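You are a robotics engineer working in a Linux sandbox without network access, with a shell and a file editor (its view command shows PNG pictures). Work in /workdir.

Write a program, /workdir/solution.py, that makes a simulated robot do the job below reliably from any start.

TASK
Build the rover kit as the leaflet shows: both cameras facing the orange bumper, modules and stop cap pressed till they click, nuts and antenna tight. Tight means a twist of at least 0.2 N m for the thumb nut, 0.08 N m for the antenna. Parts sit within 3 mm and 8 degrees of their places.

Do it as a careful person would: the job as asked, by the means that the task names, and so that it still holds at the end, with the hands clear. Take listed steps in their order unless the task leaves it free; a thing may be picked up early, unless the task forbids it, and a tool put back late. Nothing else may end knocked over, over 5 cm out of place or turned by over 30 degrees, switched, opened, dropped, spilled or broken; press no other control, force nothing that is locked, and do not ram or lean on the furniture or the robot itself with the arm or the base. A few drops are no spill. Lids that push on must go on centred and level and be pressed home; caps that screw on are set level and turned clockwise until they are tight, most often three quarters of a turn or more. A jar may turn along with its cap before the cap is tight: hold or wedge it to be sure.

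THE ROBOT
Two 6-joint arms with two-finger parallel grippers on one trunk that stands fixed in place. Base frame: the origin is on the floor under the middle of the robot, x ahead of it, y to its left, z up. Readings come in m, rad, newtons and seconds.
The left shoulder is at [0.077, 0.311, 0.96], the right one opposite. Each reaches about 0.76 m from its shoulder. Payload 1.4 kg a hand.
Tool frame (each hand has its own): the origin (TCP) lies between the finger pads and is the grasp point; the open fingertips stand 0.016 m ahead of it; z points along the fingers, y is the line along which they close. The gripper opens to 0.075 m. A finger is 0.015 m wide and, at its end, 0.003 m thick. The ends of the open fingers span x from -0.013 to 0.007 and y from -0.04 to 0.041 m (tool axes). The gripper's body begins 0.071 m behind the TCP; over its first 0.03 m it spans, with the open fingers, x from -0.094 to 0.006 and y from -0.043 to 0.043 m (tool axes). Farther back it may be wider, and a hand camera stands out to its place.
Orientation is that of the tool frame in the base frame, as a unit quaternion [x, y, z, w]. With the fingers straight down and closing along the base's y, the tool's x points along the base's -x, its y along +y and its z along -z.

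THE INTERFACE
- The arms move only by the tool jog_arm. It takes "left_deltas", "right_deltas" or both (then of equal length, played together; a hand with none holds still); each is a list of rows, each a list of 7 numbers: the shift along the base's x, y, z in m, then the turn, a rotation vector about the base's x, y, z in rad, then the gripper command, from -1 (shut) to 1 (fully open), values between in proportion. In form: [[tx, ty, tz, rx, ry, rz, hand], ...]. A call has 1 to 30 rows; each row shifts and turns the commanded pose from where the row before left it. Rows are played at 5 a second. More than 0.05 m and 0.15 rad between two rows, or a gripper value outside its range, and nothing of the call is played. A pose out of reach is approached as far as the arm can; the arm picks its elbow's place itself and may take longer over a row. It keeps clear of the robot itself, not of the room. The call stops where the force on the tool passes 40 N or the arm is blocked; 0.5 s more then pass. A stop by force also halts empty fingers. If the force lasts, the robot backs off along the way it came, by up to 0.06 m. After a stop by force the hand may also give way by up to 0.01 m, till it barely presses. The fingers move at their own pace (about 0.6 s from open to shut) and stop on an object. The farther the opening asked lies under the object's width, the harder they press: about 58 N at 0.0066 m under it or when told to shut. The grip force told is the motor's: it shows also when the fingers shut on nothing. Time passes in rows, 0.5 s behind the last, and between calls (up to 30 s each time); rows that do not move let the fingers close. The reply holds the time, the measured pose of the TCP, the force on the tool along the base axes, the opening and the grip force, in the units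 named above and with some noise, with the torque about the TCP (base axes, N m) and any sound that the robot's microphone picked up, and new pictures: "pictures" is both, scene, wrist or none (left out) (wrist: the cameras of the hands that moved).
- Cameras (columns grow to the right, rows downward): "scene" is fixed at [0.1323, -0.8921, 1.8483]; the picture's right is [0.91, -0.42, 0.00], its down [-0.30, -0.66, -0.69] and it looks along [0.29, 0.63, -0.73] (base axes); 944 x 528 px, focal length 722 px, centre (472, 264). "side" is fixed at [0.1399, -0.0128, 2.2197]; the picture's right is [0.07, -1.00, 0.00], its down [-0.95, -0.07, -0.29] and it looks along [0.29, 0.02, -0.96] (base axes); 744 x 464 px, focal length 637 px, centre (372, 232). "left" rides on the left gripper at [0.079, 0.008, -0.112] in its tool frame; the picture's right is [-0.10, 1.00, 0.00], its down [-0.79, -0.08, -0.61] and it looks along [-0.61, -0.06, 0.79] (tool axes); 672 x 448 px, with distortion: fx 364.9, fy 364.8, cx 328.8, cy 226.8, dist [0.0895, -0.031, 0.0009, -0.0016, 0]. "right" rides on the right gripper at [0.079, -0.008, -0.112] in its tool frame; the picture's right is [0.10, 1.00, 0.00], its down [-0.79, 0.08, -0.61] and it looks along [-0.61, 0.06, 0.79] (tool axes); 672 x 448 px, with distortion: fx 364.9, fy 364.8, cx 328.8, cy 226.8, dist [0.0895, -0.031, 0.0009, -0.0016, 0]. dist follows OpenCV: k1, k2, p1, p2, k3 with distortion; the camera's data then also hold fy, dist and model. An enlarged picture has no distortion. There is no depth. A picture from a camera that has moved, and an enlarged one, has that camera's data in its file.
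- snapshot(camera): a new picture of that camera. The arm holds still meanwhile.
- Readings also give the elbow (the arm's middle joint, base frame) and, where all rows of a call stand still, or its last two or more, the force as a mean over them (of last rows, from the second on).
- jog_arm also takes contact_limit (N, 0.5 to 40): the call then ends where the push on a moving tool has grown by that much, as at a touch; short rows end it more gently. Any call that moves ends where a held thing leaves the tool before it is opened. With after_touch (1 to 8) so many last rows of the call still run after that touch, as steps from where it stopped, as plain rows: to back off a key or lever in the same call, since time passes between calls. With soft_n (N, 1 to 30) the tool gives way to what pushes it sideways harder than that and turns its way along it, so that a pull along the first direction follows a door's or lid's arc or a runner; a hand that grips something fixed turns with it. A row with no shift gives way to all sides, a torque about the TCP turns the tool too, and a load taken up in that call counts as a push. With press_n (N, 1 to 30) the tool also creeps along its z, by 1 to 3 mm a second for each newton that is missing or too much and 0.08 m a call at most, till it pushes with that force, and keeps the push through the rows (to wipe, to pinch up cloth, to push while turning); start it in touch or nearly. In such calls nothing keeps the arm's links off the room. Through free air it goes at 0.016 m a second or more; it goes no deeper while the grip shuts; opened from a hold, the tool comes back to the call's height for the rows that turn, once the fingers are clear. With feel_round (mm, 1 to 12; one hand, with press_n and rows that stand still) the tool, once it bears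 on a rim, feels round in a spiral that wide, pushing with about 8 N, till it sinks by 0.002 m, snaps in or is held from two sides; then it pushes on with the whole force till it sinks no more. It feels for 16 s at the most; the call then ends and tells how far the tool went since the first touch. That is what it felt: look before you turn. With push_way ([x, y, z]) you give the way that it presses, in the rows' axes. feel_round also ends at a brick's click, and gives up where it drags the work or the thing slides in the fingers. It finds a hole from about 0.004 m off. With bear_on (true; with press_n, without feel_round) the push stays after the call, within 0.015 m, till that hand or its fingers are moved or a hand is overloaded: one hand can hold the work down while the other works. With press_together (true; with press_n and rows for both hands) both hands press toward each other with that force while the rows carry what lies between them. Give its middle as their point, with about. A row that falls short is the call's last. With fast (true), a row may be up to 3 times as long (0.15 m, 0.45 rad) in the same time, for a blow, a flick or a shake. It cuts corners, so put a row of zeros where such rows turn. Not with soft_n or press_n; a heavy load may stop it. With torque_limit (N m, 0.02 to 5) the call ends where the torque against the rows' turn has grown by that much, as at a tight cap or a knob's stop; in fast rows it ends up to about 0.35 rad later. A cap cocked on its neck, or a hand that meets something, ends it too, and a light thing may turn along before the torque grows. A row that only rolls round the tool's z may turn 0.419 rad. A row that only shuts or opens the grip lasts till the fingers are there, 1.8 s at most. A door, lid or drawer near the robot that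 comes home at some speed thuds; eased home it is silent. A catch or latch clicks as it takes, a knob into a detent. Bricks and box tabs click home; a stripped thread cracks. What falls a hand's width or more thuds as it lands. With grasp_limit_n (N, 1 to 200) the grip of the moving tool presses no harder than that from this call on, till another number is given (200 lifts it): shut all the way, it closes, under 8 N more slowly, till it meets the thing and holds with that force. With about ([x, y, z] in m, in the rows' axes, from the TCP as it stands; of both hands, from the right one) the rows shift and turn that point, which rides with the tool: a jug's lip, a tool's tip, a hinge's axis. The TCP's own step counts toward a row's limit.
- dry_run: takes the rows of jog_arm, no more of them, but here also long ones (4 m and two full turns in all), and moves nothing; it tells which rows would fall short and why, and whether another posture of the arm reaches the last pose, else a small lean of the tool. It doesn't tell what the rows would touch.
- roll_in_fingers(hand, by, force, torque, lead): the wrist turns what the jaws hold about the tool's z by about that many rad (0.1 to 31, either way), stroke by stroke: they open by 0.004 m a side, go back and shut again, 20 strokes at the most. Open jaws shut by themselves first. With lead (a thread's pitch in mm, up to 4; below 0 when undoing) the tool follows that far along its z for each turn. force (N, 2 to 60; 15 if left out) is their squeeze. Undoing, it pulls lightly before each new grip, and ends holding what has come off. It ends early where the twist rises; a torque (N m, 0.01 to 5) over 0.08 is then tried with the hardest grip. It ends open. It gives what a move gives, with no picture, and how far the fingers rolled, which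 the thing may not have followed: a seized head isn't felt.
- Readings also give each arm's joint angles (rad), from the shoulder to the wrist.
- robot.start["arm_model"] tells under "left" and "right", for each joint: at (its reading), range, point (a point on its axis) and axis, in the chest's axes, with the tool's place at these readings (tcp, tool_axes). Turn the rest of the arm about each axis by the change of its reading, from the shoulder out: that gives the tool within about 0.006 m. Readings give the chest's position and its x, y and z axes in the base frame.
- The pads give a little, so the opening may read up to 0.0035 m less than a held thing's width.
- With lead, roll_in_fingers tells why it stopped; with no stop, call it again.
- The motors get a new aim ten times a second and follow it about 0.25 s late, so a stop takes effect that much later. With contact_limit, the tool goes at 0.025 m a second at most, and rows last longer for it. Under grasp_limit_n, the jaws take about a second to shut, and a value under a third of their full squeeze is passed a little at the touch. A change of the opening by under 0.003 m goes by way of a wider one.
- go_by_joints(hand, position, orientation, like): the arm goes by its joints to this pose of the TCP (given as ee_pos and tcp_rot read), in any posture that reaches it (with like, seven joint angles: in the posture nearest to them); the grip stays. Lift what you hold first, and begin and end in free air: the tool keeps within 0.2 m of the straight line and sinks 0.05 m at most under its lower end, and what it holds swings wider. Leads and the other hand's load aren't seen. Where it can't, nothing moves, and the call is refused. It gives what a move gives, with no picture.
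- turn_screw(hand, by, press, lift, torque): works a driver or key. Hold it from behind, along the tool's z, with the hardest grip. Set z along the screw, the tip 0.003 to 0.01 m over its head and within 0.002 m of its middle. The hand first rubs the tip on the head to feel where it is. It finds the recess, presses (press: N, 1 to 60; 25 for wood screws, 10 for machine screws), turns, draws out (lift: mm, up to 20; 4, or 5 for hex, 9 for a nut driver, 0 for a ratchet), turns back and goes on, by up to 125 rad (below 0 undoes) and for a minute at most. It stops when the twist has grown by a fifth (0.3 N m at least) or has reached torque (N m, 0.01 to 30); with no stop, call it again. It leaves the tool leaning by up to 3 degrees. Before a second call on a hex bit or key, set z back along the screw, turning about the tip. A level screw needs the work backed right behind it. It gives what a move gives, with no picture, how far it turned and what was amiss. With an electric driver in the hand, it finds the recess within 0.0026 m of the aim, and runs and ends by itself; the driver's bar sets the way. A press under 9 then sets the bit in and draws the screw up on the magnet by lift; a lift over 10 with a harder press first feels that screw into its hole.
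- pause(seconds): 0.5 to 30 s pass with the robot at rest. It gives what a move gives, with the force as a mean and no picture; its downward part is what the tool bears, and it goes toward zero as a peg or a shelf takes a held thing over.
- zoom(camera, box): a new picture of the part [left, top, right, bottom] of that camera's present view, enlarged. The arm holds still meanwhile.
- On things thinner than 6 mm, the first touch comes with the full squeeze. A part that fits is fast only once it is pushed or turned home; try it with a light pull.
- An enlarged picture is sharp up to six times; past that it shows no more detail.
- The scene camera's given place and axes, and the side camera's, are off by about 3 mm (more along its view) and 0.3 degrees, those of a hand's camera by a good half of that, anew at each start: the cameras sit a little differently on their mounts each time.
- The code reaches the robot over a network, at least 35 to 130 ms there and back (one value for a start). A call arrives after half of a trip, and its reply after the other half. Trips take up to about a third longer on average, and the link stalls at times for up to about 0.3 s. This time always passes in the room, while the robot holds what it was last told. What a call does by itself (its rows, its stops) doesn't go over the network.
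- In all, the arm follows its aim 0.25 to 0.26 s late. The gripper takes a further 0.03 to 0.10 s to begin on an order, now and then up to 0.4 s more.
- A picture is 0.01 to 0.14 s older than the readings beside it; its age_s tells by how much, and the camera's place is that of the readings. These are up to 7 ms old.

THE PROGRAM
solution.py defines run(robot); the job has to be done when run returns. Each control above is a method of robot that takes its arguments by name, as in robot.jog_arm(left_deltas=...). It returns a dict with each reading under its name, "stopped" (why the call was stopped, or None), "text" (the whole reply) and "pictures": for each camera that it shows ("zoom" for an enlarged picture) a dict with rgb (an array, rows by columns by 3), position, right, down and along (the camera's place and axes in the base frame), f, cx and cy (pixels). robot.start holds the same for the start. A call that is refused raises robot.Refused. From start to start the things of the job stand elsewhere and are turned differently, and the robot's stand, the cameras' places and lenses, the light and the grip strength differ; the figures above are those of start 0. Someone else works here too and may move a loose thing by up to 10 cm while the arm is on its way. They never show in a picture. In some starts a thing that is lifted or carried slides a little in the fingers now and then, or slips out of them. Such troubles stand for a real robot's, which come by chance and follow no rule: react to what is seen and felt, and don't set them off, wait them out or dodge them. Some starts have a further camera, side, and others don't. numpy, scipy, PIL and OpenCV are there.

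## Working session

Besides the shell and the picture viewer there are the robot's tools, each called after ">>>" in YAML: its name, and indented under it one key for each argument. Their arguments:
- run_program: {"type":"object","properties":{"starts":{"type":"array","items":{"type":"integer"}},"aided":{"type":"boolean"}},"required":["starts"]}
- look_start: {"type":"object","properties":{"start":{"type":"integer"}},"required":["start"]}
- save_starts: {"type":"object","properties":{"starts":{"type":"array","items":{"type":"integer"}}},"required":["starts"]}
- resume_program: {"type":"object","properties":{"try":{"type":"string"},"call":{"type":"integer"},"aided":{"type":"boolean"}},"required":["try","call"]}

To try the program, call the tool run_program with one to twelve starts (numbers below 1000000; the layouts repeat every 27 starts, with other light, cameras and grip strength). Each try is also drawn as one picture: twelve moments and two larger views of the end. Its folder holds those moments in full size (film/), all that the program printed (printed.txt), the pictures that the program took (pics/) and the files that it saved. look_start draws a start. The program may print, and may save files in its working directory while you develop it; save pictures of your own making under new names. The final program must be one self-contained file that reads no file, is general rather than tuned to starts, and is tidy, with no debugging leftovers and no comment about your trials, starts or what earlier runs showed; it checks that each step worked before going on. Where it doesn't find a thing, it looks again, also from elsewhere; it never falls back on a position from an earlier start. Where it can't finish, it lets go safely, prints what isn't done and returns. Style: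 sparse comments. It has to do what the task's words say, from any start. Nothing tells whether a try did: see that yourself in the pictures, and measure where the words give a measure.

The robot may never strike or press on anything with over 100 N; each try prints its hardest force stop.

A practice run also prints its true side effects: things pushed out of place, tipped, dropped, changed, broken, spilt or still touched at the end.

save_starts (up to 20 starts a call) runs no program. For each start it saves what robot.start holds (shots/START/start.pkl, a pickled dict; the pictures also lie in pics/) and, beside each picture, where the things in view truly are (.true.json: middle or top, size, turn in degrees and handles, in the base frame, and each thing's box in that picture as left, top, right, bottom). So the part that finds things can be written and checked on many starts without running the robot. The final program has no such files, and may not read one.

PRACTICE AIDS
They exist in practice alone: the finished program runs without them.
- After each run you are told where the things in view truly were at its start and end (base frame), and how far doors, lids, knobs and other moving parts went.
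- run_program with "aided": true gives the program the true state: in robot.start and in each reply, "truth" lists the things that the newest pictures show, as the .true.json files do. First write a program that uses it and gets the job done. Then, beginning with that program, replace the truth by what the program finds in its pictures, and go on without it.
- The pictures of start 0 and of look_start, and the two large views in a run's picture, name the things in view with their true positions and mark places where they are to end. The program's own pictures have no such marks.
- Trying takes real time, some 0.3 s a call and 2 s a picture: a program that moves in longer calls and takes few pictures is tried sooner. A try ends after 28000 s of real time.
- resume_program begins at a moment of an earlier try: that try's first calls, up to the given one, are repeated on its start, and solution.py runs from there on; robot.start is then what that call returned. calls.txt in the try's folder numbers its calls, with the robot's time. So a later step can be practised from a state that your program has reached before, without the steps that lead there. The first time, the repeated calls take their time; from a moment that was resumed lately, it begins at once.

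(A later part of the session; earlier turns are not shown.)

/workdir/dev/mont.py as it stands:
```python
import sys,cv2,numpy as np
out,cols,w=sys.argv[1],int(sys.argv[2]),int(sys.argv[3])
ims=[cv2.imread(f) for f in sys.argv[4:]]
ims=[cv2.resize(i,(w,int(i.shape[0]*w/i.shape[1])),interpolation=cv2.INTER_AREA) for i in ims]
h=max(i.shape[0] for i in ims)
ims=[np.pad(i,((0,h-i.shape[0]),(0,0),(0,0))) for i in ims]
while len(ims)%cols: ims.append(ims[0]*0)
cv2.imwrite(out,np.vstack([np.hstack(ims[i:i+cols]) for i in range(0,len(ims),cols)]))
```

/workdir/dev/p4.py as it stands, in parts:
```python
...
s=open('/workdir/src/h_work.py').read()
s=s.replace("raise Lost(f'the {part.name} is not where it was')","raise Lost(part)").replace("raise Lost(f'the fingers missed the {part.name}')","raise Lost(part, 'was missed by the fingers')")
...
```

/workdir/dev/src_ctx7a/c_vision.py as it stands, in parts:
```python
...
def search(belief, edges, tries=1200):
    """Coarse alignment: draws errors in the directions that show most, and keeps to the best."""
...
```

View /tmp/m.jpg

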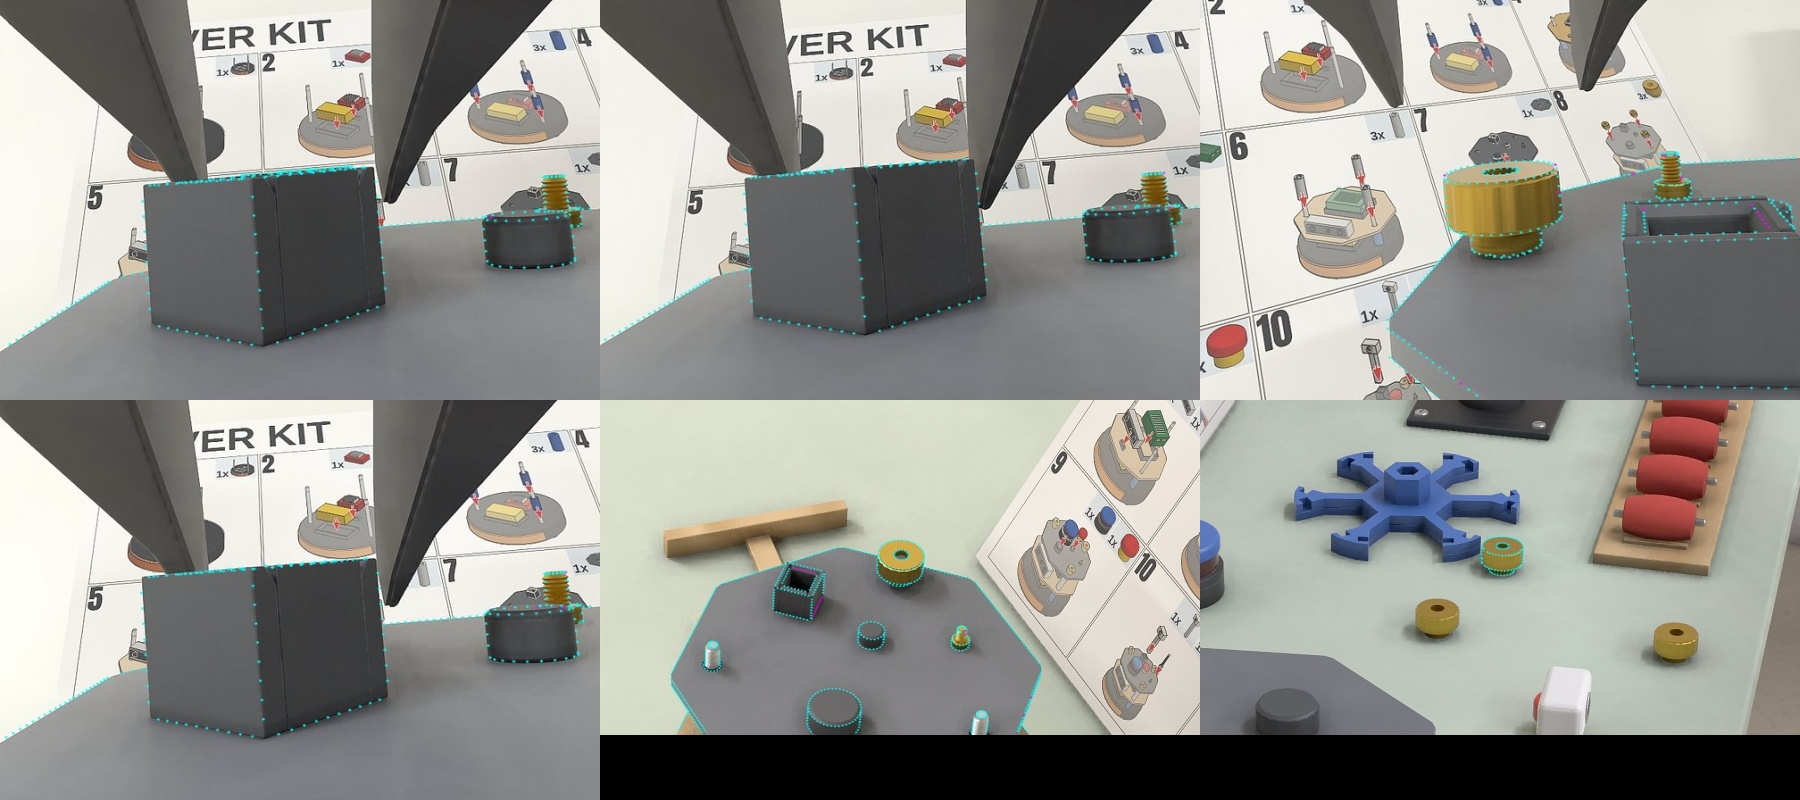

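```bash
cd /workdir/runs; for s in 7 6; do echo "== $s"; sed -n '/checkpoint 20 ant/,/checkpoint 21/p' 023_start$s/printed.txt | sed '/RECOVER/q' | cut -c1-200; done; sed -n '/checkpoint 20 ant/,/checkpoint 21/p' 023_start7/printed.txt | sed -n '/RECOVER/,$p' | head -12 | cut -c1-200
```

```text
== 7
892/2070 ==== checkpoint 20 antenna
892/2070 PLAN antenna 0.92 left tilt 52 head -42 0.4s
896/2083   track v[896] x1 all 0.71 base 0.61/140 anten 0.83/117 batte 0.42/19 | moved -0.5 0.5 0.0 0.0 -0.0 0.0
897/2085     l move n 3 err -1.0 0.7 -1.2 0.3 0.1 -0.1 w 30.2
898/2086     l move n 3 err -1.9 0.6 -2.0 0.2 0.3 0.1 w 30.2
899/2087     l move n 1 err 0.2 -0.7 0.5 -0.2 -0.0 0.1 w 30.2
900/2088     l grip w 15.7 49.8
901/2090     l move n 4 err 0.8 -0.1 -0.3 -0.1 -0.1 -0.0 w 15.7
902/2096     route left 0.018 4 5.3s
906/2106   track v[905, 906] x1 all 0.75 anten 0.79/144 | moved -0.4 -0.2 0.2 -0.0 0.2 0.1 | off -2.7 -0.7 29.2 0.0 0.6 0.2
907/2109     l move n 3 err 0.9 -0.5 2.9 -0.0 0.1 -0.0 w 15.7
910/2110   track v[909, 910] x1 all 0.75 anten 0.79/146 | moved 0.3 0.0 0.2 -0.0 0.0 0.1 | off 1.2 -0.5 20.1 -0.0 0.1 0.1
911/2112     l move n 2 err 0.9 -0.1 2.1 -0.1 -0.0 0.0 w 15.7
912/2115     l move n 16 err -0.8 -0.3 -4.9 -0.1 0.1 0.0 push [ 0.   0.  -1.4] F [-2.8, 1.8, 1.4] M [0.0, 0.05, -0.02] w 15.7
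913/2116     l move n 2 err -0.2 -0.1 0.2 -0.1 -0.1 -0.1 push [ 0.   0.  -0.4] F [-7.4, 2.6, -0.4] M [0.02, 0.04, 0.01] w 15.7
914/2118     l grip w 33.7 0.1
917/2118   track v[916, 917] x1 all 0.74 anten 0.78/140 | moved 0.6 0.4 1.6 0.1 -0.1 0.0 | off -0.2 0.1 6.8 -0.0 -0.0 -0.0
917/2118 > SCREW
917/2118 ARC left 11 16..-64 tilt 56
917/2118 ARC right 6 50..10 tilt 56
920/2130   track v[920] x1 all 0.71 anten 0.70/25 | moved 0.1 -0.3 0.1 0.0 -0.0 0.1 | off -0.1 0.0 6.9 -0.0 -0.0 -0.0
921/2136    >> jog_arm [] stopped in row 12 (left hand): the torque grew by the amount asked; the commanded pose is now the measured one
924/2142   track v[924] x4 all 0.46 nut 0.25/23 | moved 0.0 0.0 0.0 0.0 0.0 0.0 | off -0.1 0.0 6.9 -0.0 -0.0 -0.0
925/2142   track v[925] x4 all 0.43 nut 0.31/26 | moved 0.0 0.0 0.0 0.0 0.0 0.0 | off -0.1 0.0 6.9 -0.0 -0.0 -0.0
926/2147     l move n 4 err 4.2 6.7 0.4 0.4 -0.1 1.3 w 29.3
the antenna is not where it was
926/2147 > RECOVER
== 6
933/2115 ==== checkpoint 20 antenna
933/2115 PLAN antenna 0.92 left tilt 52 head -44 0.4s
937/2127   track v[937] x1 all 0.73 base 0.75/63 anten 0.83/115 | moved -0.5 0.5 0.0 -0.0 0.0 -0.0
938/2129     l move n 2 err -1.1 0.4 -1.7 0.4 0.3 0.2 w 30.0
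939/2130     l move n 3 err -0.6 -0.4 0.8 -0.1 -0.1 0.2 w 30.0
940/2132     l grip w 15.6 51.7
941/2133     l move n 4 err 0.4 -0.4 -0.4 -0.2 0.1 -0.1 w 15.6
942/2137     route left 0.018 4 5.9s
947/2150   track v[946, 947] x1 all 0.74 anten 0.79/134 | moved -0.4 -0.1 0.1 0.2 0.0 0.1 | off -0.9 0.5 30.8 0.1 0.3 -0.0
948/2152     l move n 3 err -1.1 0.6 -0.0 0.1 0.5 -0.0 w 15.6
951/2153   track v[950, 951] x1 all 0.73 anten 0.76/139 | moved 0.2 0.1 -1.2 0.1 0.2 0.1 | off -1.1 0.7 15.7 0.2 0.6 0.1
952/2155     l move n 1 err -1.0 0.2 -2.1 -0.0 0.4 -0.1 w 15.6
953/2156     l move n 1 err 1.2 -0.6 3.3 -0.3 -0.5 -0.1 w 15.6
954/2160     l move n 16 err -0.5 0.4 -4.2 0.1 0.4 0.0 push [ 0.   0.  -1.4] F [-1.6, 1.0, 0.5] M [-0.15, -0.26, -0.07] w 15.6
955/2161     l move n 2 err -0.2 -0.5 -0.1 0.2 0.3 0.0 push [ 0.   0.  -0.4] F [-10.2, 4.1, -1.3] M [-0.04, -0.09, -0.05] w 15.6
956/2162     l grip w 40.9 0.2
959/2163   track v[958, 959] x1 all 0.74 anten 0.79/97 | moved 0.3 -0.2 1.2 -0.2 -0.7 0.0 | off -0.4 -0.1 6.9 -0.1 -0.3 -0.1
959/2163 > SCREW
959/2163 ARC left 9 8..-56 tilt 56
959/2163 ARC right 4 57..33 tilt 62
960/2171     l move n 4 err 0.1 -0.7 -1.8 0.1 0.4 -0.2 w 40.9
964/2178   track v[964] x1 all 0.75 anten 0.81/97 | moved 0.2 -0.0 -0.4 -0.0 -0.0 -0.1 | off -0.3 -0.0 6.5 -0.0 -0.2 -0.1
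965/2180     l move n 3 err 0.2 1.0 2.7 -0.3 -0.5 0.0 w 29.6
968/2183   track v[968] x1 all 0.73 anten 0.78/52 | moved -0.2 -0.0 -0.2 -0.0 -0.0 0.1 | off -0.3 0.0 6.3 -0.0 -0.2 -0.1
969/2188    >> jog_arm [] stopped in row 8 (left hand): the torque grew by the amount asked; the commanded pose is now the measured one
972/2191   track v[972] x4 all 0.66 anten 0.60/51 | moved -0.1 -0.8 -2.2 0.6 -0.0 -0.2 | off -0.3 -0.5 4.1 0.5 -0.2 -0.1
973/2195     l move n 1 err 3.9 2.5 3.5 -0.0 -0.5 0.6 w 29.7
974/2196     l move n 1 err 2.9 2.7 2.1 -0.1 -0.7 0.5 w 29.7
975/2197     l move n 1 err 1.6 3.0 0.5 0.2 -0.2 0.2 w 29.5
976/2198     l grip w 15.6 40.4
977/2202    >> jog_arm [] stopped in row 9 (left hand): the torque grew by the amount asked; the commanded pose is now the measured one
977/2202     l move n 28 err -2.9 -10.2 -1.2 -0.7 -0.1 38.5 push [0 0 0] F [-0.1, -0.1, 0.4] M [0.39, 0.78, 0.2] w 15.6
980/2206   track v[980] x4 all 0.62 anten 0.58/60 | moved -0.8 -2.7 0.0 0.2 -0.2 -0.7 | off -0.4 -0.7 4.2 0.7 -0.4 -0.1
981/2210     l move n 1 err 0.7 1.5 1.9 0.2 -0.1 0.0 w 29.9
982/2211     l grip w 15.8 41.1
983/2215    >> jog_arm [] stopped in row 12 (left hand): the torque grew by the amount asked; the commanded pose is now the measured one
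983/2215     l move n 28 err -3.1 -10.6 0.2 -0.8 -0.2 36.1 push [0 0 0] F [-2.8, 1.0, 0.0] M [0.15, 0.08, -0.02] w 15.8
984/2216     l grip w 30.2 0.0
985/2217     l move n 4 err 1.1 -0.0 -1.3 0.2 -0.0 0.0 w 30.2
985/2217 ==== checkpoint 21 mast
926/2147 > RECOVER
926/2147     route left 0.018 None 2.8s
926/2147     route left 0.01 None 2.8s
931/2180 > REVIEW
940/2181   confirm base scene False at 595 36 740 yaw -39 | v936:0.11/1214 v936:0.09/1190 v936:0.10/1267 v937:0.10/1171 v937:0.11/1216 v937:0.09/1164 v938:0.15/1136 v938:0.17/1181 v938:0.16/1122 v939:
941/2181   track v[941] x4 all 0.26 top d 0.13/124 anten 0.83/121 lidar 0.13/175 stop  0.08/58 nut 0.18/29 nut 0.07/67 nut 0.00/13 | moved -12.6 -4.5 7.1 0.5 0.3 -0.2 | off -12.6 -4.1 14.0 0.5 0.2 -0.
942/2181   track v[942] x4 all 0.27 top d 0.13/133 anten 0.82/121 lidar 0.13/175 stop  0.08/58 nut 0.26/35 nut 0.09/67 nut 0.01/14 | moved -12.5 -5.1 11.6 0.6 0.3 0.1 | off -12.0 -4.9 13.6 0.6 0.3 -0.
943/2181   track v[943] x4 all 0.32 base 0.07/66 plywo 0.12/124 top d 0.06/121 short 0.14/34 long  0.33/49 anten 0.32/121 stere 0.08/13 lidar 0.25/32 nut 0.22/67 | moved 0.0 0.0 0.0 0.0 0.0 0.0
943/2181   spot antenna None False
946/2218   track v[946] x4 all 0.38 base 0.10/94 plywo 0.10/83 anten 0.13/101 | moved 0.0 0.0 0.0 0.0 0.0 0.0
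946/2218   spot antenna left False
946/2218 > FIND
```

```bash
cd /workdir/runs; for s in 4 16 15 8 13 30 14; do echo "== $s"; sed -n '/checkpoint 20 ant/,/checkpoint 21/p' 023_start$s/printed.txt | sed '/RECOVER/q' | sed -n '/SCREW/,$p' | python3 -c "
import sys,re
o=[]
for l in sys.stdin:
    if 'ARC' in l: o.append(l.split(' ',1)[1].strip())
    elif 'track' in l:
        m=re.search(r'moved (\S+) (\S+).*off (\S+) (\S+) (\S+)',l); a=re.search(r'all (\S+)',l)
        o.append('%s[h%s m%s,%s a%s]'%(l.split('/')[0],m.group(5),m.group(1),m.group(2),a.group(1)))
    elif '>>' in l: o.append('STOP'+(re.search(r'row (\d+)',l).group(1) if 'row' in l else l)+('T' if 'torque' in l else 'B'))
    elif 'grip w' in l: o.append('G'+l.split()[4])
    elif 'push' in l: o.append('(%s M%s)'%(l.split()[11],re.search(r'M \[(.*?)\]',l).group(1).split(', ')[2]))
print(' '.join(o))
"; done
```

```text
== 4
ARC left 8 5..-51 tilt 56 ARC right 5 46..14 tilt 56 570[h6.6 m-0.0,0.1 a0.72] 574[h6.5 m-0.3,-0.7 a0.72] 580[h6.4 m-0.3,-0.1 a0.71] 586[h6.1 m0.1,-0.2 a0.73] 592[h5.7 m-0.2,0.0 a0.73] 598[h5.4 m-0.2,-0.4 a0.73] 604[h5.0 m-0.2,-0.1 a0.72] 610[h4.6 m-0.1,-0.1 a0.73] 616[h4.4 m-0.1,-0.2 a0.74] 622[h4.1 m-0.0,0.0 a0.73] 628[h3.9 m0.1,0.2 a0.74] STOP7T 632[h3.9 m0.1,0.3 a0.73] G15.9 (0.7 M0.11) 637[h3.8 m0.1,0.5 a0.72] STOP5T 642[h3.8 m0.2,0.2 a0.73] G15.9 STOP3T (52.4 M-0.02) 647[h3.7 m-0.2,-0.3 a0.73] G16.2 STOP3T (54.4 M-0.15) G30.2
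== 16
ARC left 7 1..-47 tilt 50 ARC right 4 41..17 tilt 56 907[h6.6 m-0.1,-0.1 a0.72] 914[h6.3 m-0.1,-0.2 a0.72] 920[h6.0 m-0.1,-0.3 a0.72] 926[h5.8 m-0.1,0.0 a0.74] 932[h5.7 m-0.0,-0.1 a0.75] 938[h5.4 m-0.1,0.0 a0.74] 944[h5.0 m0.1,0.3 a0.74] STOP8T 949[h5.0 m-0.0,-0.1 a0.74] G16.0 (0.5 M0.09) 954[h4.9 m-0.0,0.1 a0.74] 960[h4.7 m-0.1,-0.2 a0.74] 966[h4.5 m-0.0,-0.1 a0.74] 972[h4.3 m0.1,0.1 a0.73] 978[h4.0 m0.1,0.2 a0.74] STOP9T 982[h3.9 m0.0,-0.1 a0.74] G15.8 STOP3T (43.4 M-0.06) 987[h3.8 m-0.0,-0.0 a0.74] G16.0 STOP5T (41.4 M-0.02) G29.9
== 15
ARC left 7 1..-47 tilt 50 ARC right 5 46..14 tilt 56 1211[h6.5 m-0.1,-0.1 a0.80] 1217[h6.3 m0.0,-0.3 a0.79] 1223[h6.0 m-0.0,-0.1 a0.80] 1229[h5.7 m-0.1,0.0 a0.79] 1235[h5.7 m0.0,0.0 a0.79] 1241[h5.2 m-0.1,-0.2 a0.79] 1247[h5.0 m-0.1,-0.1 a0.80] 1253[h4.8 m0.0,0.1 a0.80] 1259[h4.7 m0.1,0.1 a0.79] 1265[h4.5 m0.0,-0.1 a0.81] 1271[h4.2 m-0.1,-0.1 a0.80] 1277[h4.0 m-0.1,0.0 a0.78] STOP5T 1281[h3.9 m-0.1,0.1 a0.80] G15.6 STOP13T (27.8 M-0.06) 1288[h3.8 m-0.0,-0.2 a0.79] G15.8 STOP3T (47.1 M-0.08) G29.6
== 8
ARC left 8 5..-51 tilt 56 ARC right 2 49..41 tilt 62 989[h6.5 m0.1,-0.1 a0.74] 993[h6.7 m0.0,-0.1 a0.75] STOP3T 997[h6.7 m-0.2,0.2 a0.75] G16.1 STOP7T (48.5 M0.27) 1002[h6.6 m-0.1,-0.1 a0.75] G15.9 (-0.4 M-0.01) 1010[h6.4 m-0.0,-0.2 a0.77] STOP8T 1014[h6.4 m-0.0,-0.8 a0.76] G15.8 (0.1 M-0.01) 1022[h6.3 m-0.3,-0.5 a0.77] STOP8T 1028[h6.3 m-0.1,-1.5 a0.67] G15.7 (0.3 M0.07) 1035[h6.0 m-0.7,-2.9 a0.67] STOP5T 1042[h6.0 m-0.4,-0.8 a0.68] G15.8 (0.3 M-0.02) 1049[h6.0 m-0.4,-1.4 a0.70] STOP3T 1056[h5.9 m-0.3,-0.6 a0.73] G15.4 STOP11T (39.1 M-0.09) 1061[h5.7 m-0.4,-1.6 a0.66] G15.3 (0.2 M0.09) 1070[h5.5 m-0.7,-1.2 a0.69] STOP5T 1075[h5.5 m-0.5,-0.1 a0.74] G15.9 STOP8T (45.7 M-0.03) 1080[h5.4 m-0.3,-1.1 a0.72] G15.3 (0.6 M0.05) STOP8T 1091[h5.3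 m-0.6,-1.6 a0.67] G15.8 STOP9T (42.2 M0.03) 1099[h5.3 m-0.6,-2.0 a0.66] G15.7 STOP3T (53.9 M-0.03) 1106[h5.3 m-0.5,-0.4 a0.68] G15.6 (0.6 M0.07) 1115[h5.0 m-0.9,-1.7 a0.70] STOP5T 1121[h4.8 m-0.1,-1.3 a0.67] G15.9 (-0.5 M0.09) 1129[h4.8 m-1.2,-2.5 a0.66] STOP12T 1136[h4.7 m-1.5,-1.5 a0.66] G15.9 STOP8T (42.7 M0.03) 1142[h4.8 m-0.6,-0.8 a0.66] G16.2 STOP8T (43.2 M-0.05) 1149[h4.7 m-0.4,-0.5 a0.68] G16.2 (0.8 M0.08) 1156[h4.6 m-0.4,-0.8 a0.66] 1163[h4.4 m-0.4,-0.2 a0.66] STOP5T 1167[h4.3 m-0.5,-1.5 a0.63] G15.9 STOP7T (44.0 M-0.07) 1175[h3.9 m-0.6,-1.1 a0.61] G15.7 STOP8T (42.2 M0.13) G30.1
== 13
ARC left 10 13..-59 tilt 56 ARC right 2 45..37 tilt 62 939[h6.5 m0.1,0.2 a0.74] 943[h6.5 m0.2,-0.2 a0.71] STOP8T 947[h6.6 m0.2,-1.2 a0.72] G16.0 (0.6 M-0.01) 954[h6.7 m-0.0,-0.6 a0.71] STOP2T 961[h6.9 m0.3,-0.2 a0.64] G15.8 (-0.0 M0.07) 970[h6.9 m-0.1,-0.2 a0.69] STOP3T 974[h7.0 m0.0,0.1 a0.71] G15.5 (0.2 M0.08) 980[h7.0 m-0.2,-0.4 a0.70] STOP10T 984[h7.4 m-0.1,-0.2 a0.62] G15.8 (0.3 M0.09) 993[h8.2 m-0.4,-1.8 a0.65] STOP6T 998[h8.5 m-0.2,-0.6 a0.68] G15.6 (0.3 M0.07) 1003[h8.5 m-0.3,-0.4 a0.68] STOP10T 1007[h9.1 m-0.1,-0.2 a0.68] G15.6 STOP15T (31.3 M0.01) 1014[h9.0 m-0.1,-0.3 a0.71] G16.1 (0.7 M0.06) 1024[h9.2 m-0.0,0.2 a0.67] STOP3T 1028[h8.9 m0.0,-0.3 a0.64] G15.8 (0.1 M0.03) 1034[h8.8 m-0.1,-0.0 a0.68] 1046[h8.5 m-0.3,-0.1 a0.71] STOP4T 1050[h8.4 m-0.1,-0.1 a0.72] G16.0 (0.2 M0.0) 1056[h8.0 m-0.1,0.1 a0.69] 1062[h7.9 m-0.0,-0.2 a0.72] STOP3T 1069[h7.8 m-0.1,0.0 a0.69] G15.8 STOP24T (13.5 M0.0) 1074[h7.7 m0.1,0.2 a0.69] G15.7 (0.0 M0.0) STOP5T 1081[h7.7 m-0.2,-0.1 a0.69] G15.8 STOP3T (54.5 M-0.04) 1086[h7.5 m0.1,0.0 a0.71] G15.7 (0.3 M0.07) 1092[h7.4 m-0.1,-0.1 a0.71] STOP10T 1097[h7.3 m-0.0,-0.1 a0.69] G15.7 STOP6T (51.0 M-0.05) 1104[h7.1 m-0.1,-0.0 a0.69] G15.7 STOP3T (55.8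 M-0.04) 1109[h6.9 m-0.1,0.2 a0.73] G15.6 STOP3T (55.7 M-0.05) 1114[h6.7 m0.0,0.0 a0.73] G15.6 STOP3T (55.5 M-0.05) 1119[h6.6 m0.3,-0.2 a0.71] G15.7 STOP3T (55.8 M-0.08) 1124[h6.5 m-0.1,-0.1 a0.70] G15.6 STOP3T (55.9 M0.0) 1129[h6.4 m-0.1,0.1 a0.72] G15.5 STOP3T (56.0 M-0.03) 1134[h6.3 m0.0,0.2 a0.71] G15.6 STOP3T (55.7 M-0.04) 1139[h6.3 m0.1,-0.2 a0.69] G16.0 STOP3T (55.7 M-0.04) 1144[h6.1 m-0.3,0.2 a0.70] G15.7 STOP3T (55.7 M-0.03) 1149[h6.0 m0.1,0.0 a0.71] G16.0 STOP3T (55.7 M0.02) 1154[h6.0 m-0.0,-0.0 a0.70] G15.5 STOP3T (55.5 M-0.03) 1159[h5.9 m-0.1,-0.2 a0.71] G15.7 STOP2T (55.8 M-0.05) 1164[h5.7 m-0.1,0.1 a0.72] G15.8 STOP3T (55.6 M-0.07) 1169[h5.7 m0.0,-0.1 a0.70] G15.9 STOP4T (55.7 M-0.11) 1174[h5.6 m0.1,0.2 a0.67] G15.9 STOP3T (55.7 M-0.03) 1179[h5.6 m0.2,0.1 a0.72] G15.8 STOP3T (55.7 M0.0) 1184[h5.6 m-0.2,-0.1 a0.70] G16.0 STOP3T (55.7 M0.02) 1189[h5.6 m0.0,-0.2 a0.73] G15.8 STOP3T (55.8 M0.01) 1195[h5.5 m0.0,0.1 a0.72] G15.8 STOP3T (55.8 M-0.05) 1200[h5.4 m0.0,-0.0 a0.71] G16.0 STOP3T (55.8 M0.06) 1205[h5.4 m-0.0,0.1 a0.70] G16.0 STOP3T (55.6 M-0.15) 1210[h5.5 m0.1,-0.2 a0.69] G15.7 STOP3T (55.4 M-0.07) 1215[h5.4 m0.0,0.2 a0.72] G15.9 STOP3T (55.4 M0.03) 1220[h5.4 m-0.1,-0.0 a0.68] G15.6 STOP3T (55.4 M-0.04) 1225[h5.4 m-0.1,0.2 a0.69] G15.6 STOP3T (55.7 M-0.11) 1230[h5.3 m0.2,-0.2 a0.72] G15.8 STOP3T (55.7 M0.06) 1236[h5.3 m-0.2,0.2 a0.72] G15.9 STOP3T (55.7 M-0.08) 1241[h5.3 m0.0,0.0 a0.74] 1242[h5.3 m0.0,0.0 a0.74]
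== 30
ARC left 10 13..-59 tilt 56 ARC right 2 49..41 tilt 62 969[h6.5 m0.1,0.2 a0.75] 973[h6.5 m-0.4,-0.2 a0.70] STOP4T 977[h7.0 m-0.2,-0.1 a0.74] G15.8 (0.3 M0.06) 984[h7.0 m0.1,-0.1 a0.75] STOP4T 990[h7.1 m-0.3,0.2 a0.74] G16.0 STOP13T (41.3 M-0.02) 995[h7.3 m-0.2,-1.7 a0.70] G15.8 STOP13T (38.1 M0.36) 1003[h7.2 m-0.2,-1.0 a0.70] G15.9 STOP11T (41.7 M0.01) 1009[h7.3 m-0.3,-0.6 a0.71] G15.9 (0.6 M0.14) 1019[h7.3 m-0.3,-0.4 a0.75] STOP11T 1023[h7.3 m0.0,0.0 a0.37] 1024[h7.3 m0.0,0.0 a0.39]
== 14
ARC left 7 2..-46 tilt 56 ARC right 2 45..37 tilt 62 1025[h6.4 m0.1,-0.0 a0.76] 1029[h6.5 m-0.3,-0.0 a0.77] STOP2T 1034[h6.4 m-0.1,0.1 a0.76] G15.7 STOP10T (33.0 M-0.07) 1039[h6.5 m-0.3,-0.7 a0.76] G16.1 STOP3T (46.6 M-0.02) 1045[h6.5 m-0.1,-0.2 a0.77] G16.1 STOP6T (40.2 M0.03) 1050[h6.4 m-0.4,-0.6 a0.76] G16.0 (0.2 M0.05) STOP6T 1059[h6.4 m-0.3,-1.0 a0.76] G15.7 (0.1 M0.05) 1069[h6.1 m-0.3,-0.6 a0.77] STOP4T 1075[h6.0 m-0.1,-0.2 a0.77] G15.9 (-0.2 M0.01) 1082[h5.7 m-0.2,-0.1 a0.76] STOP7T 1088[h5.5 m-0.4,-1.5 a0.72] G16.0 STOP8T (37.0 M0.14) 1096[h5.4 m-0.5,-1.3 a0.68] G15.7 STOP8T (35.3 M-0.09) 1102[h5.4 m-0.4,-1.2 a0.69] G15.7 STOP9T (36.2 M-0.07) 1109[h5.3 m-0.7,-2.0 a0.68] G15.9 (0.1 M-0.02) 1115[h5.5 m-0.6,-1.2 a0.59] STOP12T 1120[h5.5 m-0.5,-0.2 a0.61] G15.5 STOP4T (42.0 M-0.03) 1126[h5.4 m-0.2,-0.3 a0.60] G15.8 (0.1 M0.09) STOP3T 1136[h5.4 m-0.6,-1.2 a0.59] G15.8 (-0.2 M0.05) STOP4T 1146[h5.4 m-0.7,-1.3 a0.61] G15.7 (-0.3 M0.06) STOP4T 1154[h4.6 m-0.2,0.1 a0.64] G16.1 STOP4T (41.2 M0.25) 1162[h4.7 m-1.3,-0.1 a0.63] G15.9 (-0.2 M0.01) 1168[h4.7 m-1.3,-0.8 a0.63] STOP7T 1173[h4.6 m-1.0,-1.3 a0.69] G15.8 STOP5T (40.2 M0.13) 1181[h4.6 m-1.6,-1.3 a0.76] G15.8 STOP7T (37.6 M-0.06) 1187[h4.5 m-0.1,-0.6 a0.74] G16.1 STOP3T (43.2 M-0.03) 1195[h4.6 m-0.8,-1.4 a0.76] G15.5 STOP6T (37.8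 M-0.16) 1201[h4.6 m-0.1,-0.8 a0.71] G15.6 (-1.1 M0.04) 1209[h4.8 m-0.7,-1.4 a0.69] STOP7T 1214[h4.8 m0.0,0.0 a0.39] 1215[h4.8 m0.0,0.0 a0.41]
```

```bash
cd /workdir/runs; ls 023_start8 | grep -v "^v0\|^v1\|^ck" ; ls 023_start8/film 023_start8/pics | head -30; ls 023_start8/pics | wc -l; cat ../dev/t21.py | head -40
```

```text
calls.txt
film
film.png
log.pkl
pics
printed.txt
solution.py
023_start8/film:
00_0s.png
01_47s.png
02_134s.png
03_229s.png
04_365s.png
05_584s.png
06_906s.png
07_1115s.png
08_1383s.png
09_1709s.png
10_2236s.png
11_2623s.png

023_start8/pics:
000_left.json
000_left.png
000_right.json
000_right.png
000_scene.json
000_scene.png
000_side.json
000_side.png
005_zoom.json
005_zoom.png
006_zoom.json
006_zoom.png
007_zoom.json
007_zoom.png
008_zoom.json
542
exec(open('/workdir/dev/dv.py').read())
exec(open('/workdir/dev/tail.py').read())
import os
np.set_printoptions(precision=1,suppress=True,linewidth=200)
def loadck(fn,s):
    class R: start=pickle.load(open(f'/workdir/shots/{s}/start.pkl','rb'))
    return restore(Builder,R(),base64.b85encode(open(fn,'rb').read()).decode())[0],R.start
if __name__=='__main__':
  for d in sys.argv[1:]:
    s=int(d.split('start')[1].strip('/')); f=sorted(glob.glob(d+'/ck_*.pkl'))
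    if not f: continue
    rig,st=loadck(f[-1],s)
    for h in rig.hands:
        h.note(st); q=h.q; E=gap(h.origin@forward(q)[0],h.root.T@forward(q+sag(q)+h.flange.offsets)[0]); J=gap(forward(q)[0],forward(q+h.flange.offsets)[0])
        print(d[5:],h.side[0],'off',h.flange.offsets/DEG,'root',gap(h.origin,h.root.T)*np.r_[[1000]*3,[1/DEG]*3],'joints@start',J[:3]*1000,'total',E[:3]*1000)
```

View /workdir/runs/023_start8/film.png

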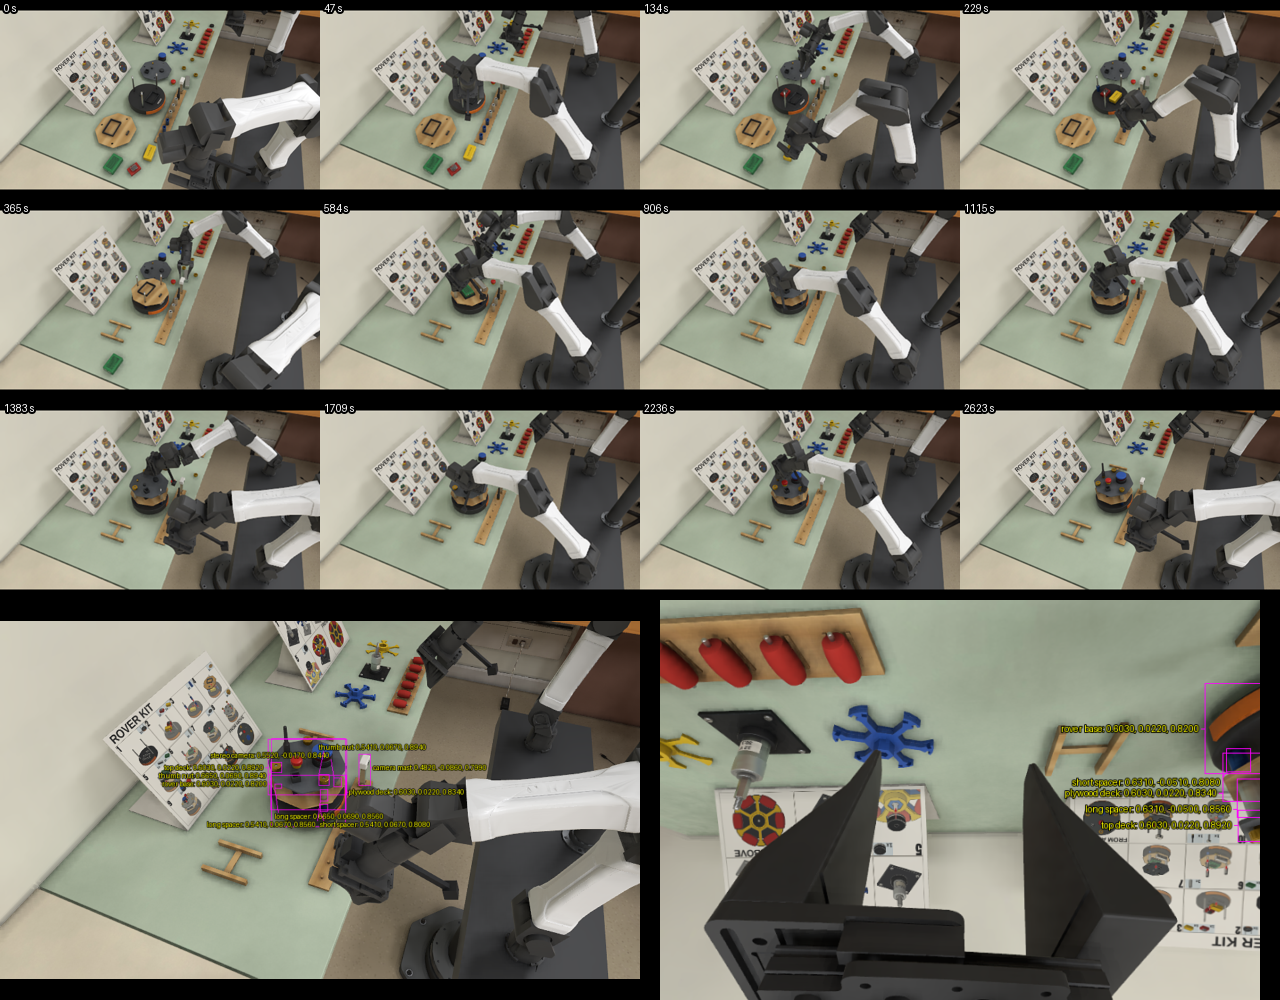

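```bash
cd /workdir/runs; sed -n '/checkpoint 21 mast/,$p' 023_start15/printed.txt | head -62 | cut -c1-190; echo;  sed -n '/checkpoint 19 lidar/,$p' 023_start15/printed.txt | head -42 | cut -c1-190; grep "PART lidar" 023_start15/printed.txt
```

```text
1293/2665 ==== checkpoint 21 mast
1293/2665 PLAN mast 1.00 left tilt 44 head -86 0.4s
1297/2680   track v[1297] x1 all 0.68 mast 0.68/125 | moved -0.4 -1.2 -0.0 -0.0 0.0 -0.2
1298/2681     l move n 3 err -0.5 1.1 -0.2 0.1 0.0 0.1 w 36.1
1299/2682     l move n 3 err 0.2 -0.4 0.9 -0.0 -0.1 0.0 w 36.1
1300/2683     l grip w 21.1 51.6
1301/2685     l move n 4 err -1.4 0.3 -0.8 0.2 0.2 -0.4 w 21.1
1306/2696   track v[1305, 1306] x1 all 0.70 mast 0.71/270 lidar 0.01/57 nut 0.50/31 | moved -0.4 -0.9 -0.9 -0.3 0.4 1.0 | off 0.2 -1.8 35.7 -0.2 0.4 0.8
1307/2699     l move n 3 err -0.0 0.2 -2.6 0.0 0.3 -0.0 w 21.1
1310/2700   track v[1309, 1310] x1 all 0.72 mast 0.72/275 lidar 0.01/55 | moved 1.1 -0.6 -1.1 -0.0 0.0 0.1 | off 0.4 -0.4 19.9 0.0 0.3 0.0
1311/2705     l move n 14 err -0.7 0.2 -6.1 0.1 0.6 0.0 push [ 0.   0.  -1.4] F [-7.6, 1.6, -3.8] M [-0.05, -0.13, 0.06] w 21.1
1312/2706     l move n 4 err -0.9 1.0 -0.7 0.3 0.2 0.1 push [ 0  0 -2] F [2.7, -1.0, 2.8] M [0.01, 0.07, -0.02] w 21.1
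1313/2707     l move n 3 err -1.1 0.2 -1.8 0.3 0.3 0.0 push [ 0.   0.  -3.5] F [-1.4, 1.4, 2.3] M [0.01, -0.03, -0.01] w 21.1
1314/2708     l move n 3 err -1.6 0.5 -2.6 0.3 0.4 0.1 push [ 0  0 -6] F [-1.9, -0.1, 2.6] M [0.0, -0.13, -0.03] w 21.1
1315/2709     l move n 2 err 0.3 -0.6 2.0 -0.2 -0.3 -0.2 push [ 0.   0.  -0.4] F [1.0, -0.3, 0.2] M [0.01, 0.04, 0.0] w 21.1
1316/2710     l grip w 46.1 0.1
1317/2712     l move n 4 err -0.0 0.2 0.8 -0.2 -0.0 0.1 w 46.1
1320/2713   track v[1319, 1320] x4 all 0.69 mast 0.65/259 lidar 0.01/56 | moved 2.0 -0.2 0.8 0.2 -0.2 -0.3 | off -0.2 0.6 -1.8 0.5 0.2 -0.2
1320/2713 > TAP
1322/2723     l move n 3 err 0.7 -0.6 -0.1 -0.1 -0.3 -0.1 w 8.0
1323/2724     l move n 4 err 0.1 -0.5 1.8 -0.2 -0.3 -0.0 push [ 0.  0. -2.] F [3.6, -1.2, 2.9] M [0.0, 0.05, 0.0] w 8.0
1324/2726     l move n 3 err -0.5 0.5 0.6 0.1 0.1 0.1 push [ 0  0 -4] F [-0.7, 0.0, 3.7] M [0.02, 0.0, -0.01] w 8.0
1325/2727     l move n 3 err 0.5 -0.4 -0.8 0.1 0.0 -0.2 push [ 0  0 -6] F [-1.1, 0.5, 6.3] M [0.02, -0.01, 0.03] w 8.0
1326/2728     l move n 3 err -0.1 0.0 -0.9 0.1 0.2 -0.0 push [ 0  0 -8] F [0.7, -0.3, 7.8] M [-0.01, -0.06, 0.01] w 8.0
1327/2729     l move n 3 err -1.6 0.6 -1.6 0.2 0.4 -0.0 push [  0   0 -10] F [2.5, -0.2, 9.6] M [0.01, -0.01, -0.01] w 8.0
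1328/2730     l move n 3 err -1.8 0.7 -3.5 0.3 0.5 -0.0 push [  0   0 -13] F [1.8, -1.6, 12.0] M [0.0, -0.04, -0.01] w 8.0
1329/2731     l move n 2 err 3.7 -1.1 7.4 -0.8 -1.2 -0.2 push [0 0 0] F [2.9, -1.0, 0.9] M [0.0, 0.0, 0.03] w 8.0
1330/2733     l move n 4 err -0.3 0.7 -0.3 -0.1 0.2 -0.0 w 8.0
1332/2734   track v[1332] x4 all 0.65 mast 0.66/93 lidar 0.03/50 | moved -0.2 -0.1 1.2 -0.2 -0.4 0.0 | off -0.3 0.5 -0.7 0.3 -0.2 -0.2
1332/2734 > TAP
1334/2741     l move n 3 err -1.1 -0.5 -0.1 -0.0 0.2 -0.1 w 8.0
1335/2742     l move n 4 err -0.8 -0.3 0.4 0.1 -0.0 -0.2 push [ 0.  0. -2.] F [-1.4, 0.0, 1.1] M [-0.03, -0.03, 0.02] w 8.0
1336/2743     l move n 3 err -1.0 0.5 -0.4 0.2 0.2 0.2 push [ 0  0 -4] F [0.7, 0.1, 5.1] M [0.06, 0.03, 0.03] w 8.0
1337/2744     l move n 3 err -1.1 0.6 -1.1 0.3 0.2 0.0 push [ 0  0 -6] F [0.1, -0.7, 4.9] M [0.02, 0.06, -0.01] w 8.0
1338/2746     l move n 3 err -0.4 0.1 -2.1 0.3 0.3 -0.0 push [ 0  0 -8] F [0.3, -0.2, 7.2] M [-0.02, -0.03, 0.04] w 8.0
1339/2747     l move n 3 err -2.4 0.5 -2.4 0.3 0.8 0.0 push [  0   0 -10] F [1.6, -1.2, 9.0] M [0.03, -0.01, 0.04] w 8.0
1340/2748     l move n 3 err -3.8 1.0 -4.5 0.5 1.1 -0.1 push [  0   0 -13] F [1.7, -1.5, 11.6] M [0.04, 0.01, -0.01] w 8.0
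1341/2749     l move n 2 err 2.1 -1.1 5.8 -0.5 -1.1 -0.1 push [0 0 0] F [-0.8, 0.3, -0.2] M [0.0, -0.04, -0.01] w 8.0
1342/2751     l move n 4 err 0.3 -0.7 0.3 -0.1 -0.1 -0.1 w 8.0
1344/2752   track v[1344] x4 all 0.67 mast 0.66/96 lidar 0.02/42 | moved 0.1 0.1 0.7 -0.3 -0.5 0.1 | off -0.3 0.4 0.0 0.0 -0.7 -0.1
1344/2752 > TAP
1346/2758     l move n 3 err 0.0 0.1 1.1 -0.1 0.1 -0.1 w 8.0
1347/2760     l move n 4 err -0.8 0.3 0.4 0.1 -0.3 0.2 push [ 0.  0. -2.] F [2.7, -1.6, 2.9] M [0.05, 0.05, 0.01] w 8.0
1348/2761     l move n 3 err -1.4 0.6 -1.0 0.3 0.0 0.1 push [ 0  0 -4] F [0.6, -1.0, 4.4] M [-0.03, 0.01, 0.0] w 8.0
1349/2762     l move n 3 err -2.0 0.7 -2.0 0.3 0.3 0.2 push [ 0  0 -6] F [-2.3, 0.5, 4.1] M [-0.01, -0.05, 0.0] w 8.0
1350/2763     l move n 3 err -1.1 0.5 -2.9 0.3 0.1 0.1 push [ 0  0 -8] F [0.2, -0.2, 8.1] M [-0.01, 0.02, 0.05] w 8.0
1351/2764     l move n 3 err -1.6 0.6 -4.0 0.5 0.7 0.2 push [  0   0 -10] F [-0.8, -0.6, 9.9] M [0.02, -0.03, 0.02] w 8.0
1352/2765     l move n 3 err -3.4 1.5 -5.1 0.6 0.8 0.1 push [  0   0 -13] F [0.6, -0.7, 12.2] M [0.0, -0.02, 0.03] w 8.0
1353/2767     l move n 2 err 2.0 -0.5 6.4 -0.7 -1.3 0.1 push [0 0 0] F [7.1, -3.0, 2.6] M [0.05, 0.06, -0.08] w 8.0
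1354/2768     l move n 4 err -0.9 0.4 -0.8 -0.0 -0.2 -0.1 w 8.0
1356/2769   track v[1356] x1 all 0.68 mast 0.69/95 lidar 0.01/41 | moved 0.3 -0.1 0.3 -0.1 -0.4 -0.2 | off -0.2 0.3 0.3 -0.1 -1.1 -0.2
1356/2769 > TAP
1358/2773     l move n 3 err -0.3 0.2 -1.9 0.1 0.2 -0.1 w 8.0
1359/2774     l move n 4 err -0.7 1.0 0.5 0.1 -0.0 0.2 push [ 0.  0. -2.] F [4.7, -1.7, 3.4] M [0.02, 0.08, -0.02] w 8.0
1360/2775     l move n 3 err -0.6 0.6 -1.2 0.3 0.4 0.1 push [ 0  0 -4] F [1.1, 0.1, 4.2] M [0.02, 0.02, 0.01] w 8.0
1361/2776     l move n 3 err -1.9 1.1 -1.7 0.3 0.4 0.1 push [ 0  0 -6] F [1.6, -0.1, 5.1] M [0.0, -0.03, 0.03] w 8.0
1362/2778     l move n 3 err -1.7 1.0 -2.6 0.4 0.6 0.0 push [ 0  0 -8] F [1.0, 0.0, 8.3] M [0.04, 0.03, 0.0] w 8.0
1363/2779     l move n 3 err -2.6 1.1 -3.2 0.3 0.8 0.1 push [  0   0 -10] F [1.8, -0.8, 9.2] M [0.03, -0.03, -0.01] w 8.0
1364/2780     l move n 3 err -3.7 1.8 -5.2 0.6 1.2 0.1 push [  0   0 -13] F [0.1, 1.0, 11.4] M [-0.03, -0.06, 0.04] w 8.0
1365/2781     l move n 2 err 2.4 -0.6 6.0 -0.3 -1.1 0.1 push [0 0 0] F [-5.2, 2.3, -2.9] M [-0.02, -0.05, -0.04] w 8.0
1366/2782     l move n 4 err -0.0 -0.5 -0.7 -0.0 0.1 -0.1 w 8.0
1368/2784   track v[1368] x1 all 0.68 mast 0.68/98 lidar 0.02/42 | moved 0.0 -0.5 0.1 -0.1 -0.2 -0.2 | off -0.0 0.2 0.5 -0.1 -1.3 -0.3

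862/1959 ==== checkpoint 19 lidar
862/1959 PLAN lidar 0.14 right tilt 55 head -4 2.3s
862/1959 > DRAG
865/1972   track v[865] x3 all 0.68 lidar 0.68/135 | moved -1.2 -1.4 0.0 0.0 -0.0 0.0
866/1974     r move n 4 err -0.1 -0.2 3.7 0.1 -0.1 -0.0 w 44.1
867/1976     r move n 3 err -1.0 0.1 -1.2 0.3 0.3 -0.1 push [ 0  0 -4] F [-2.2, 0.1, 5.6] M [0.03, 0.0, 0.0] w 44.1
868/1980     r move n 15 err -27.9 1.5 -34.3 0.4 6.7 -0.0 push [-2.5  0.  -4. ] F [3.1, 0.4, -0.3] M [-0.03, 0.09, 0.01] w 44.1
869/1981     r move n 2 err 0.0 -0.1 0.3 -0.1 -0.5 0.1 push [0 0 0] F [1.2, -0.5, -0.5] M [0.01, 0.0, -0.02] w 44.1
870/1982     r move n 6 err 1.4 0.0 0.7 -0.1 -0.3 0.3 w 44.1
872/1984   track v[872] x4 all 0.18 lidar 0.18/138 | moved 0.0 0.0 0.0 0.0 0.0 0.0
872/1984 PLAN lidar 1.00 right tilt 44 head -5 0.2s
875/1988   track v[875] x4 all 0.10 lidar 0.10/148 | moved 0.0 0.0 0.0 0.0 0.0 0.0
the lidar is not where it was
875/1988 > RECOVER
877/2000 > REVIEW
885/2001   confirm lidar scene False at 578 -349 740 yaw -90 | v882:0.13/160 v883:0.09/161 v884:0.14/158 v885:0.09/162
886/2001   track v[886] x4 all 0.31 lidar 0.18/161 | moved 0.0 0.0 0.0 0.0 0.0 0.0
887/2001   track v[887] x4 all 0.68 lidar 0.13/130 | moved 0.0 0.0 0.0 0.0 0.0 0.0
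888/2001   track v[888] x1 all 0.84 lidar 0.84/161 | moved 0.7 0.2 0.5 0.0 0.1 -0.0
888/2001   spot lidar None True
888/2001 PLAN lidar 0.10 2.7s
888/2001 > DRAG
891/2025   track v[891] x4 all 0.20 lidar 0.20/148 | moved 0.0 0.0 0.0 0.0 0.0 0.0
the lidar is not where it was
891/2025 > RECOVER
892/2033 > REVIEW
898/2034   confirm lidar scene False at 773 -350 740 yaw -90 | v897:0.14/158 v898:0.10/162
899/2034   track v[899] x4 all 0.38 lidar 0.38/154 | moved 0.0 0.0 0.0 0.0 0.0 0.0
900/2034   track v[900] x4 all 0.68 lidar 0.14/128 | moved 0.0 0.0 0.0 0.0 0.0 0.0
901/2034   track v[901] x4 all 0.18 lidar 0.18/161 | moved 0.0 0.0 0.0 0.0 0.0 0.0
901/2034   spot lidar None False
904/2051   track v[904] x4 all 0.17 lidar 0.17/161 | moved 0.0 0.0 0.0 0.0 0.0 0.0
907/2058   track v[907] x4 all 0.49 lidar 0.02/176 | moved 0.0 0.0 0.0 0.0 0.0 0.0
910/2068   track v[910] x4 all 0.45 lidar 0.45/88 | moved 49.2 -30.6 24.5 4.8 -8.7 0.1
910/2068   spot lidar right False
910/2068 > FIND
913/2068   confirm lidar scene False at 773 -350 740 yaw -90 | v912:0.13/158 v913:0.09/161
916/2073   confirm lidar right False at 773 -350 740 yaw -90 | 
919/2078   confirm lidar right False at 773 -350 740 yaw -90 | 
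924/2084   confirm lidar right False at 773 -350 740 yaw -90 | v923:0.10/175 v924:0.08/146
930/2089   confirm lidar right False at 773 -350 740 yaw -90 | v928:0.07/172 v929:0.16/127 v930:0.10/173
939/2096   confirm lidar left False at 773 -350 740 yaw -90 | v934:0.11/157 v935:0.17/154 v936:0.14/149 v937:0.07/70 v938:0.06/159 v939:0.17/122
41/56 PART lidar 773.1 -349.6 740.0 -90.0
```

```bash
cd /workdir/runs/023_start15; python3 ../../dev/mont.py /tmp/m.jpg 3 600 v0865.jpg v0872.jpg v0888.jpg v0891.jpg v0899.jpg v0904.jpg v1309.jpg v1319.jpg v1332.jpg; sed -n '/checkpoint 21 mast/,$p' printed.txt | grep ">>"; grep heard ../023_start*/printed.txt | grep -v snap | head; cat /workdir/start0/pics/000_scene.true.json 2>/dev/null | head -c 600
```

```text
(no output)
```

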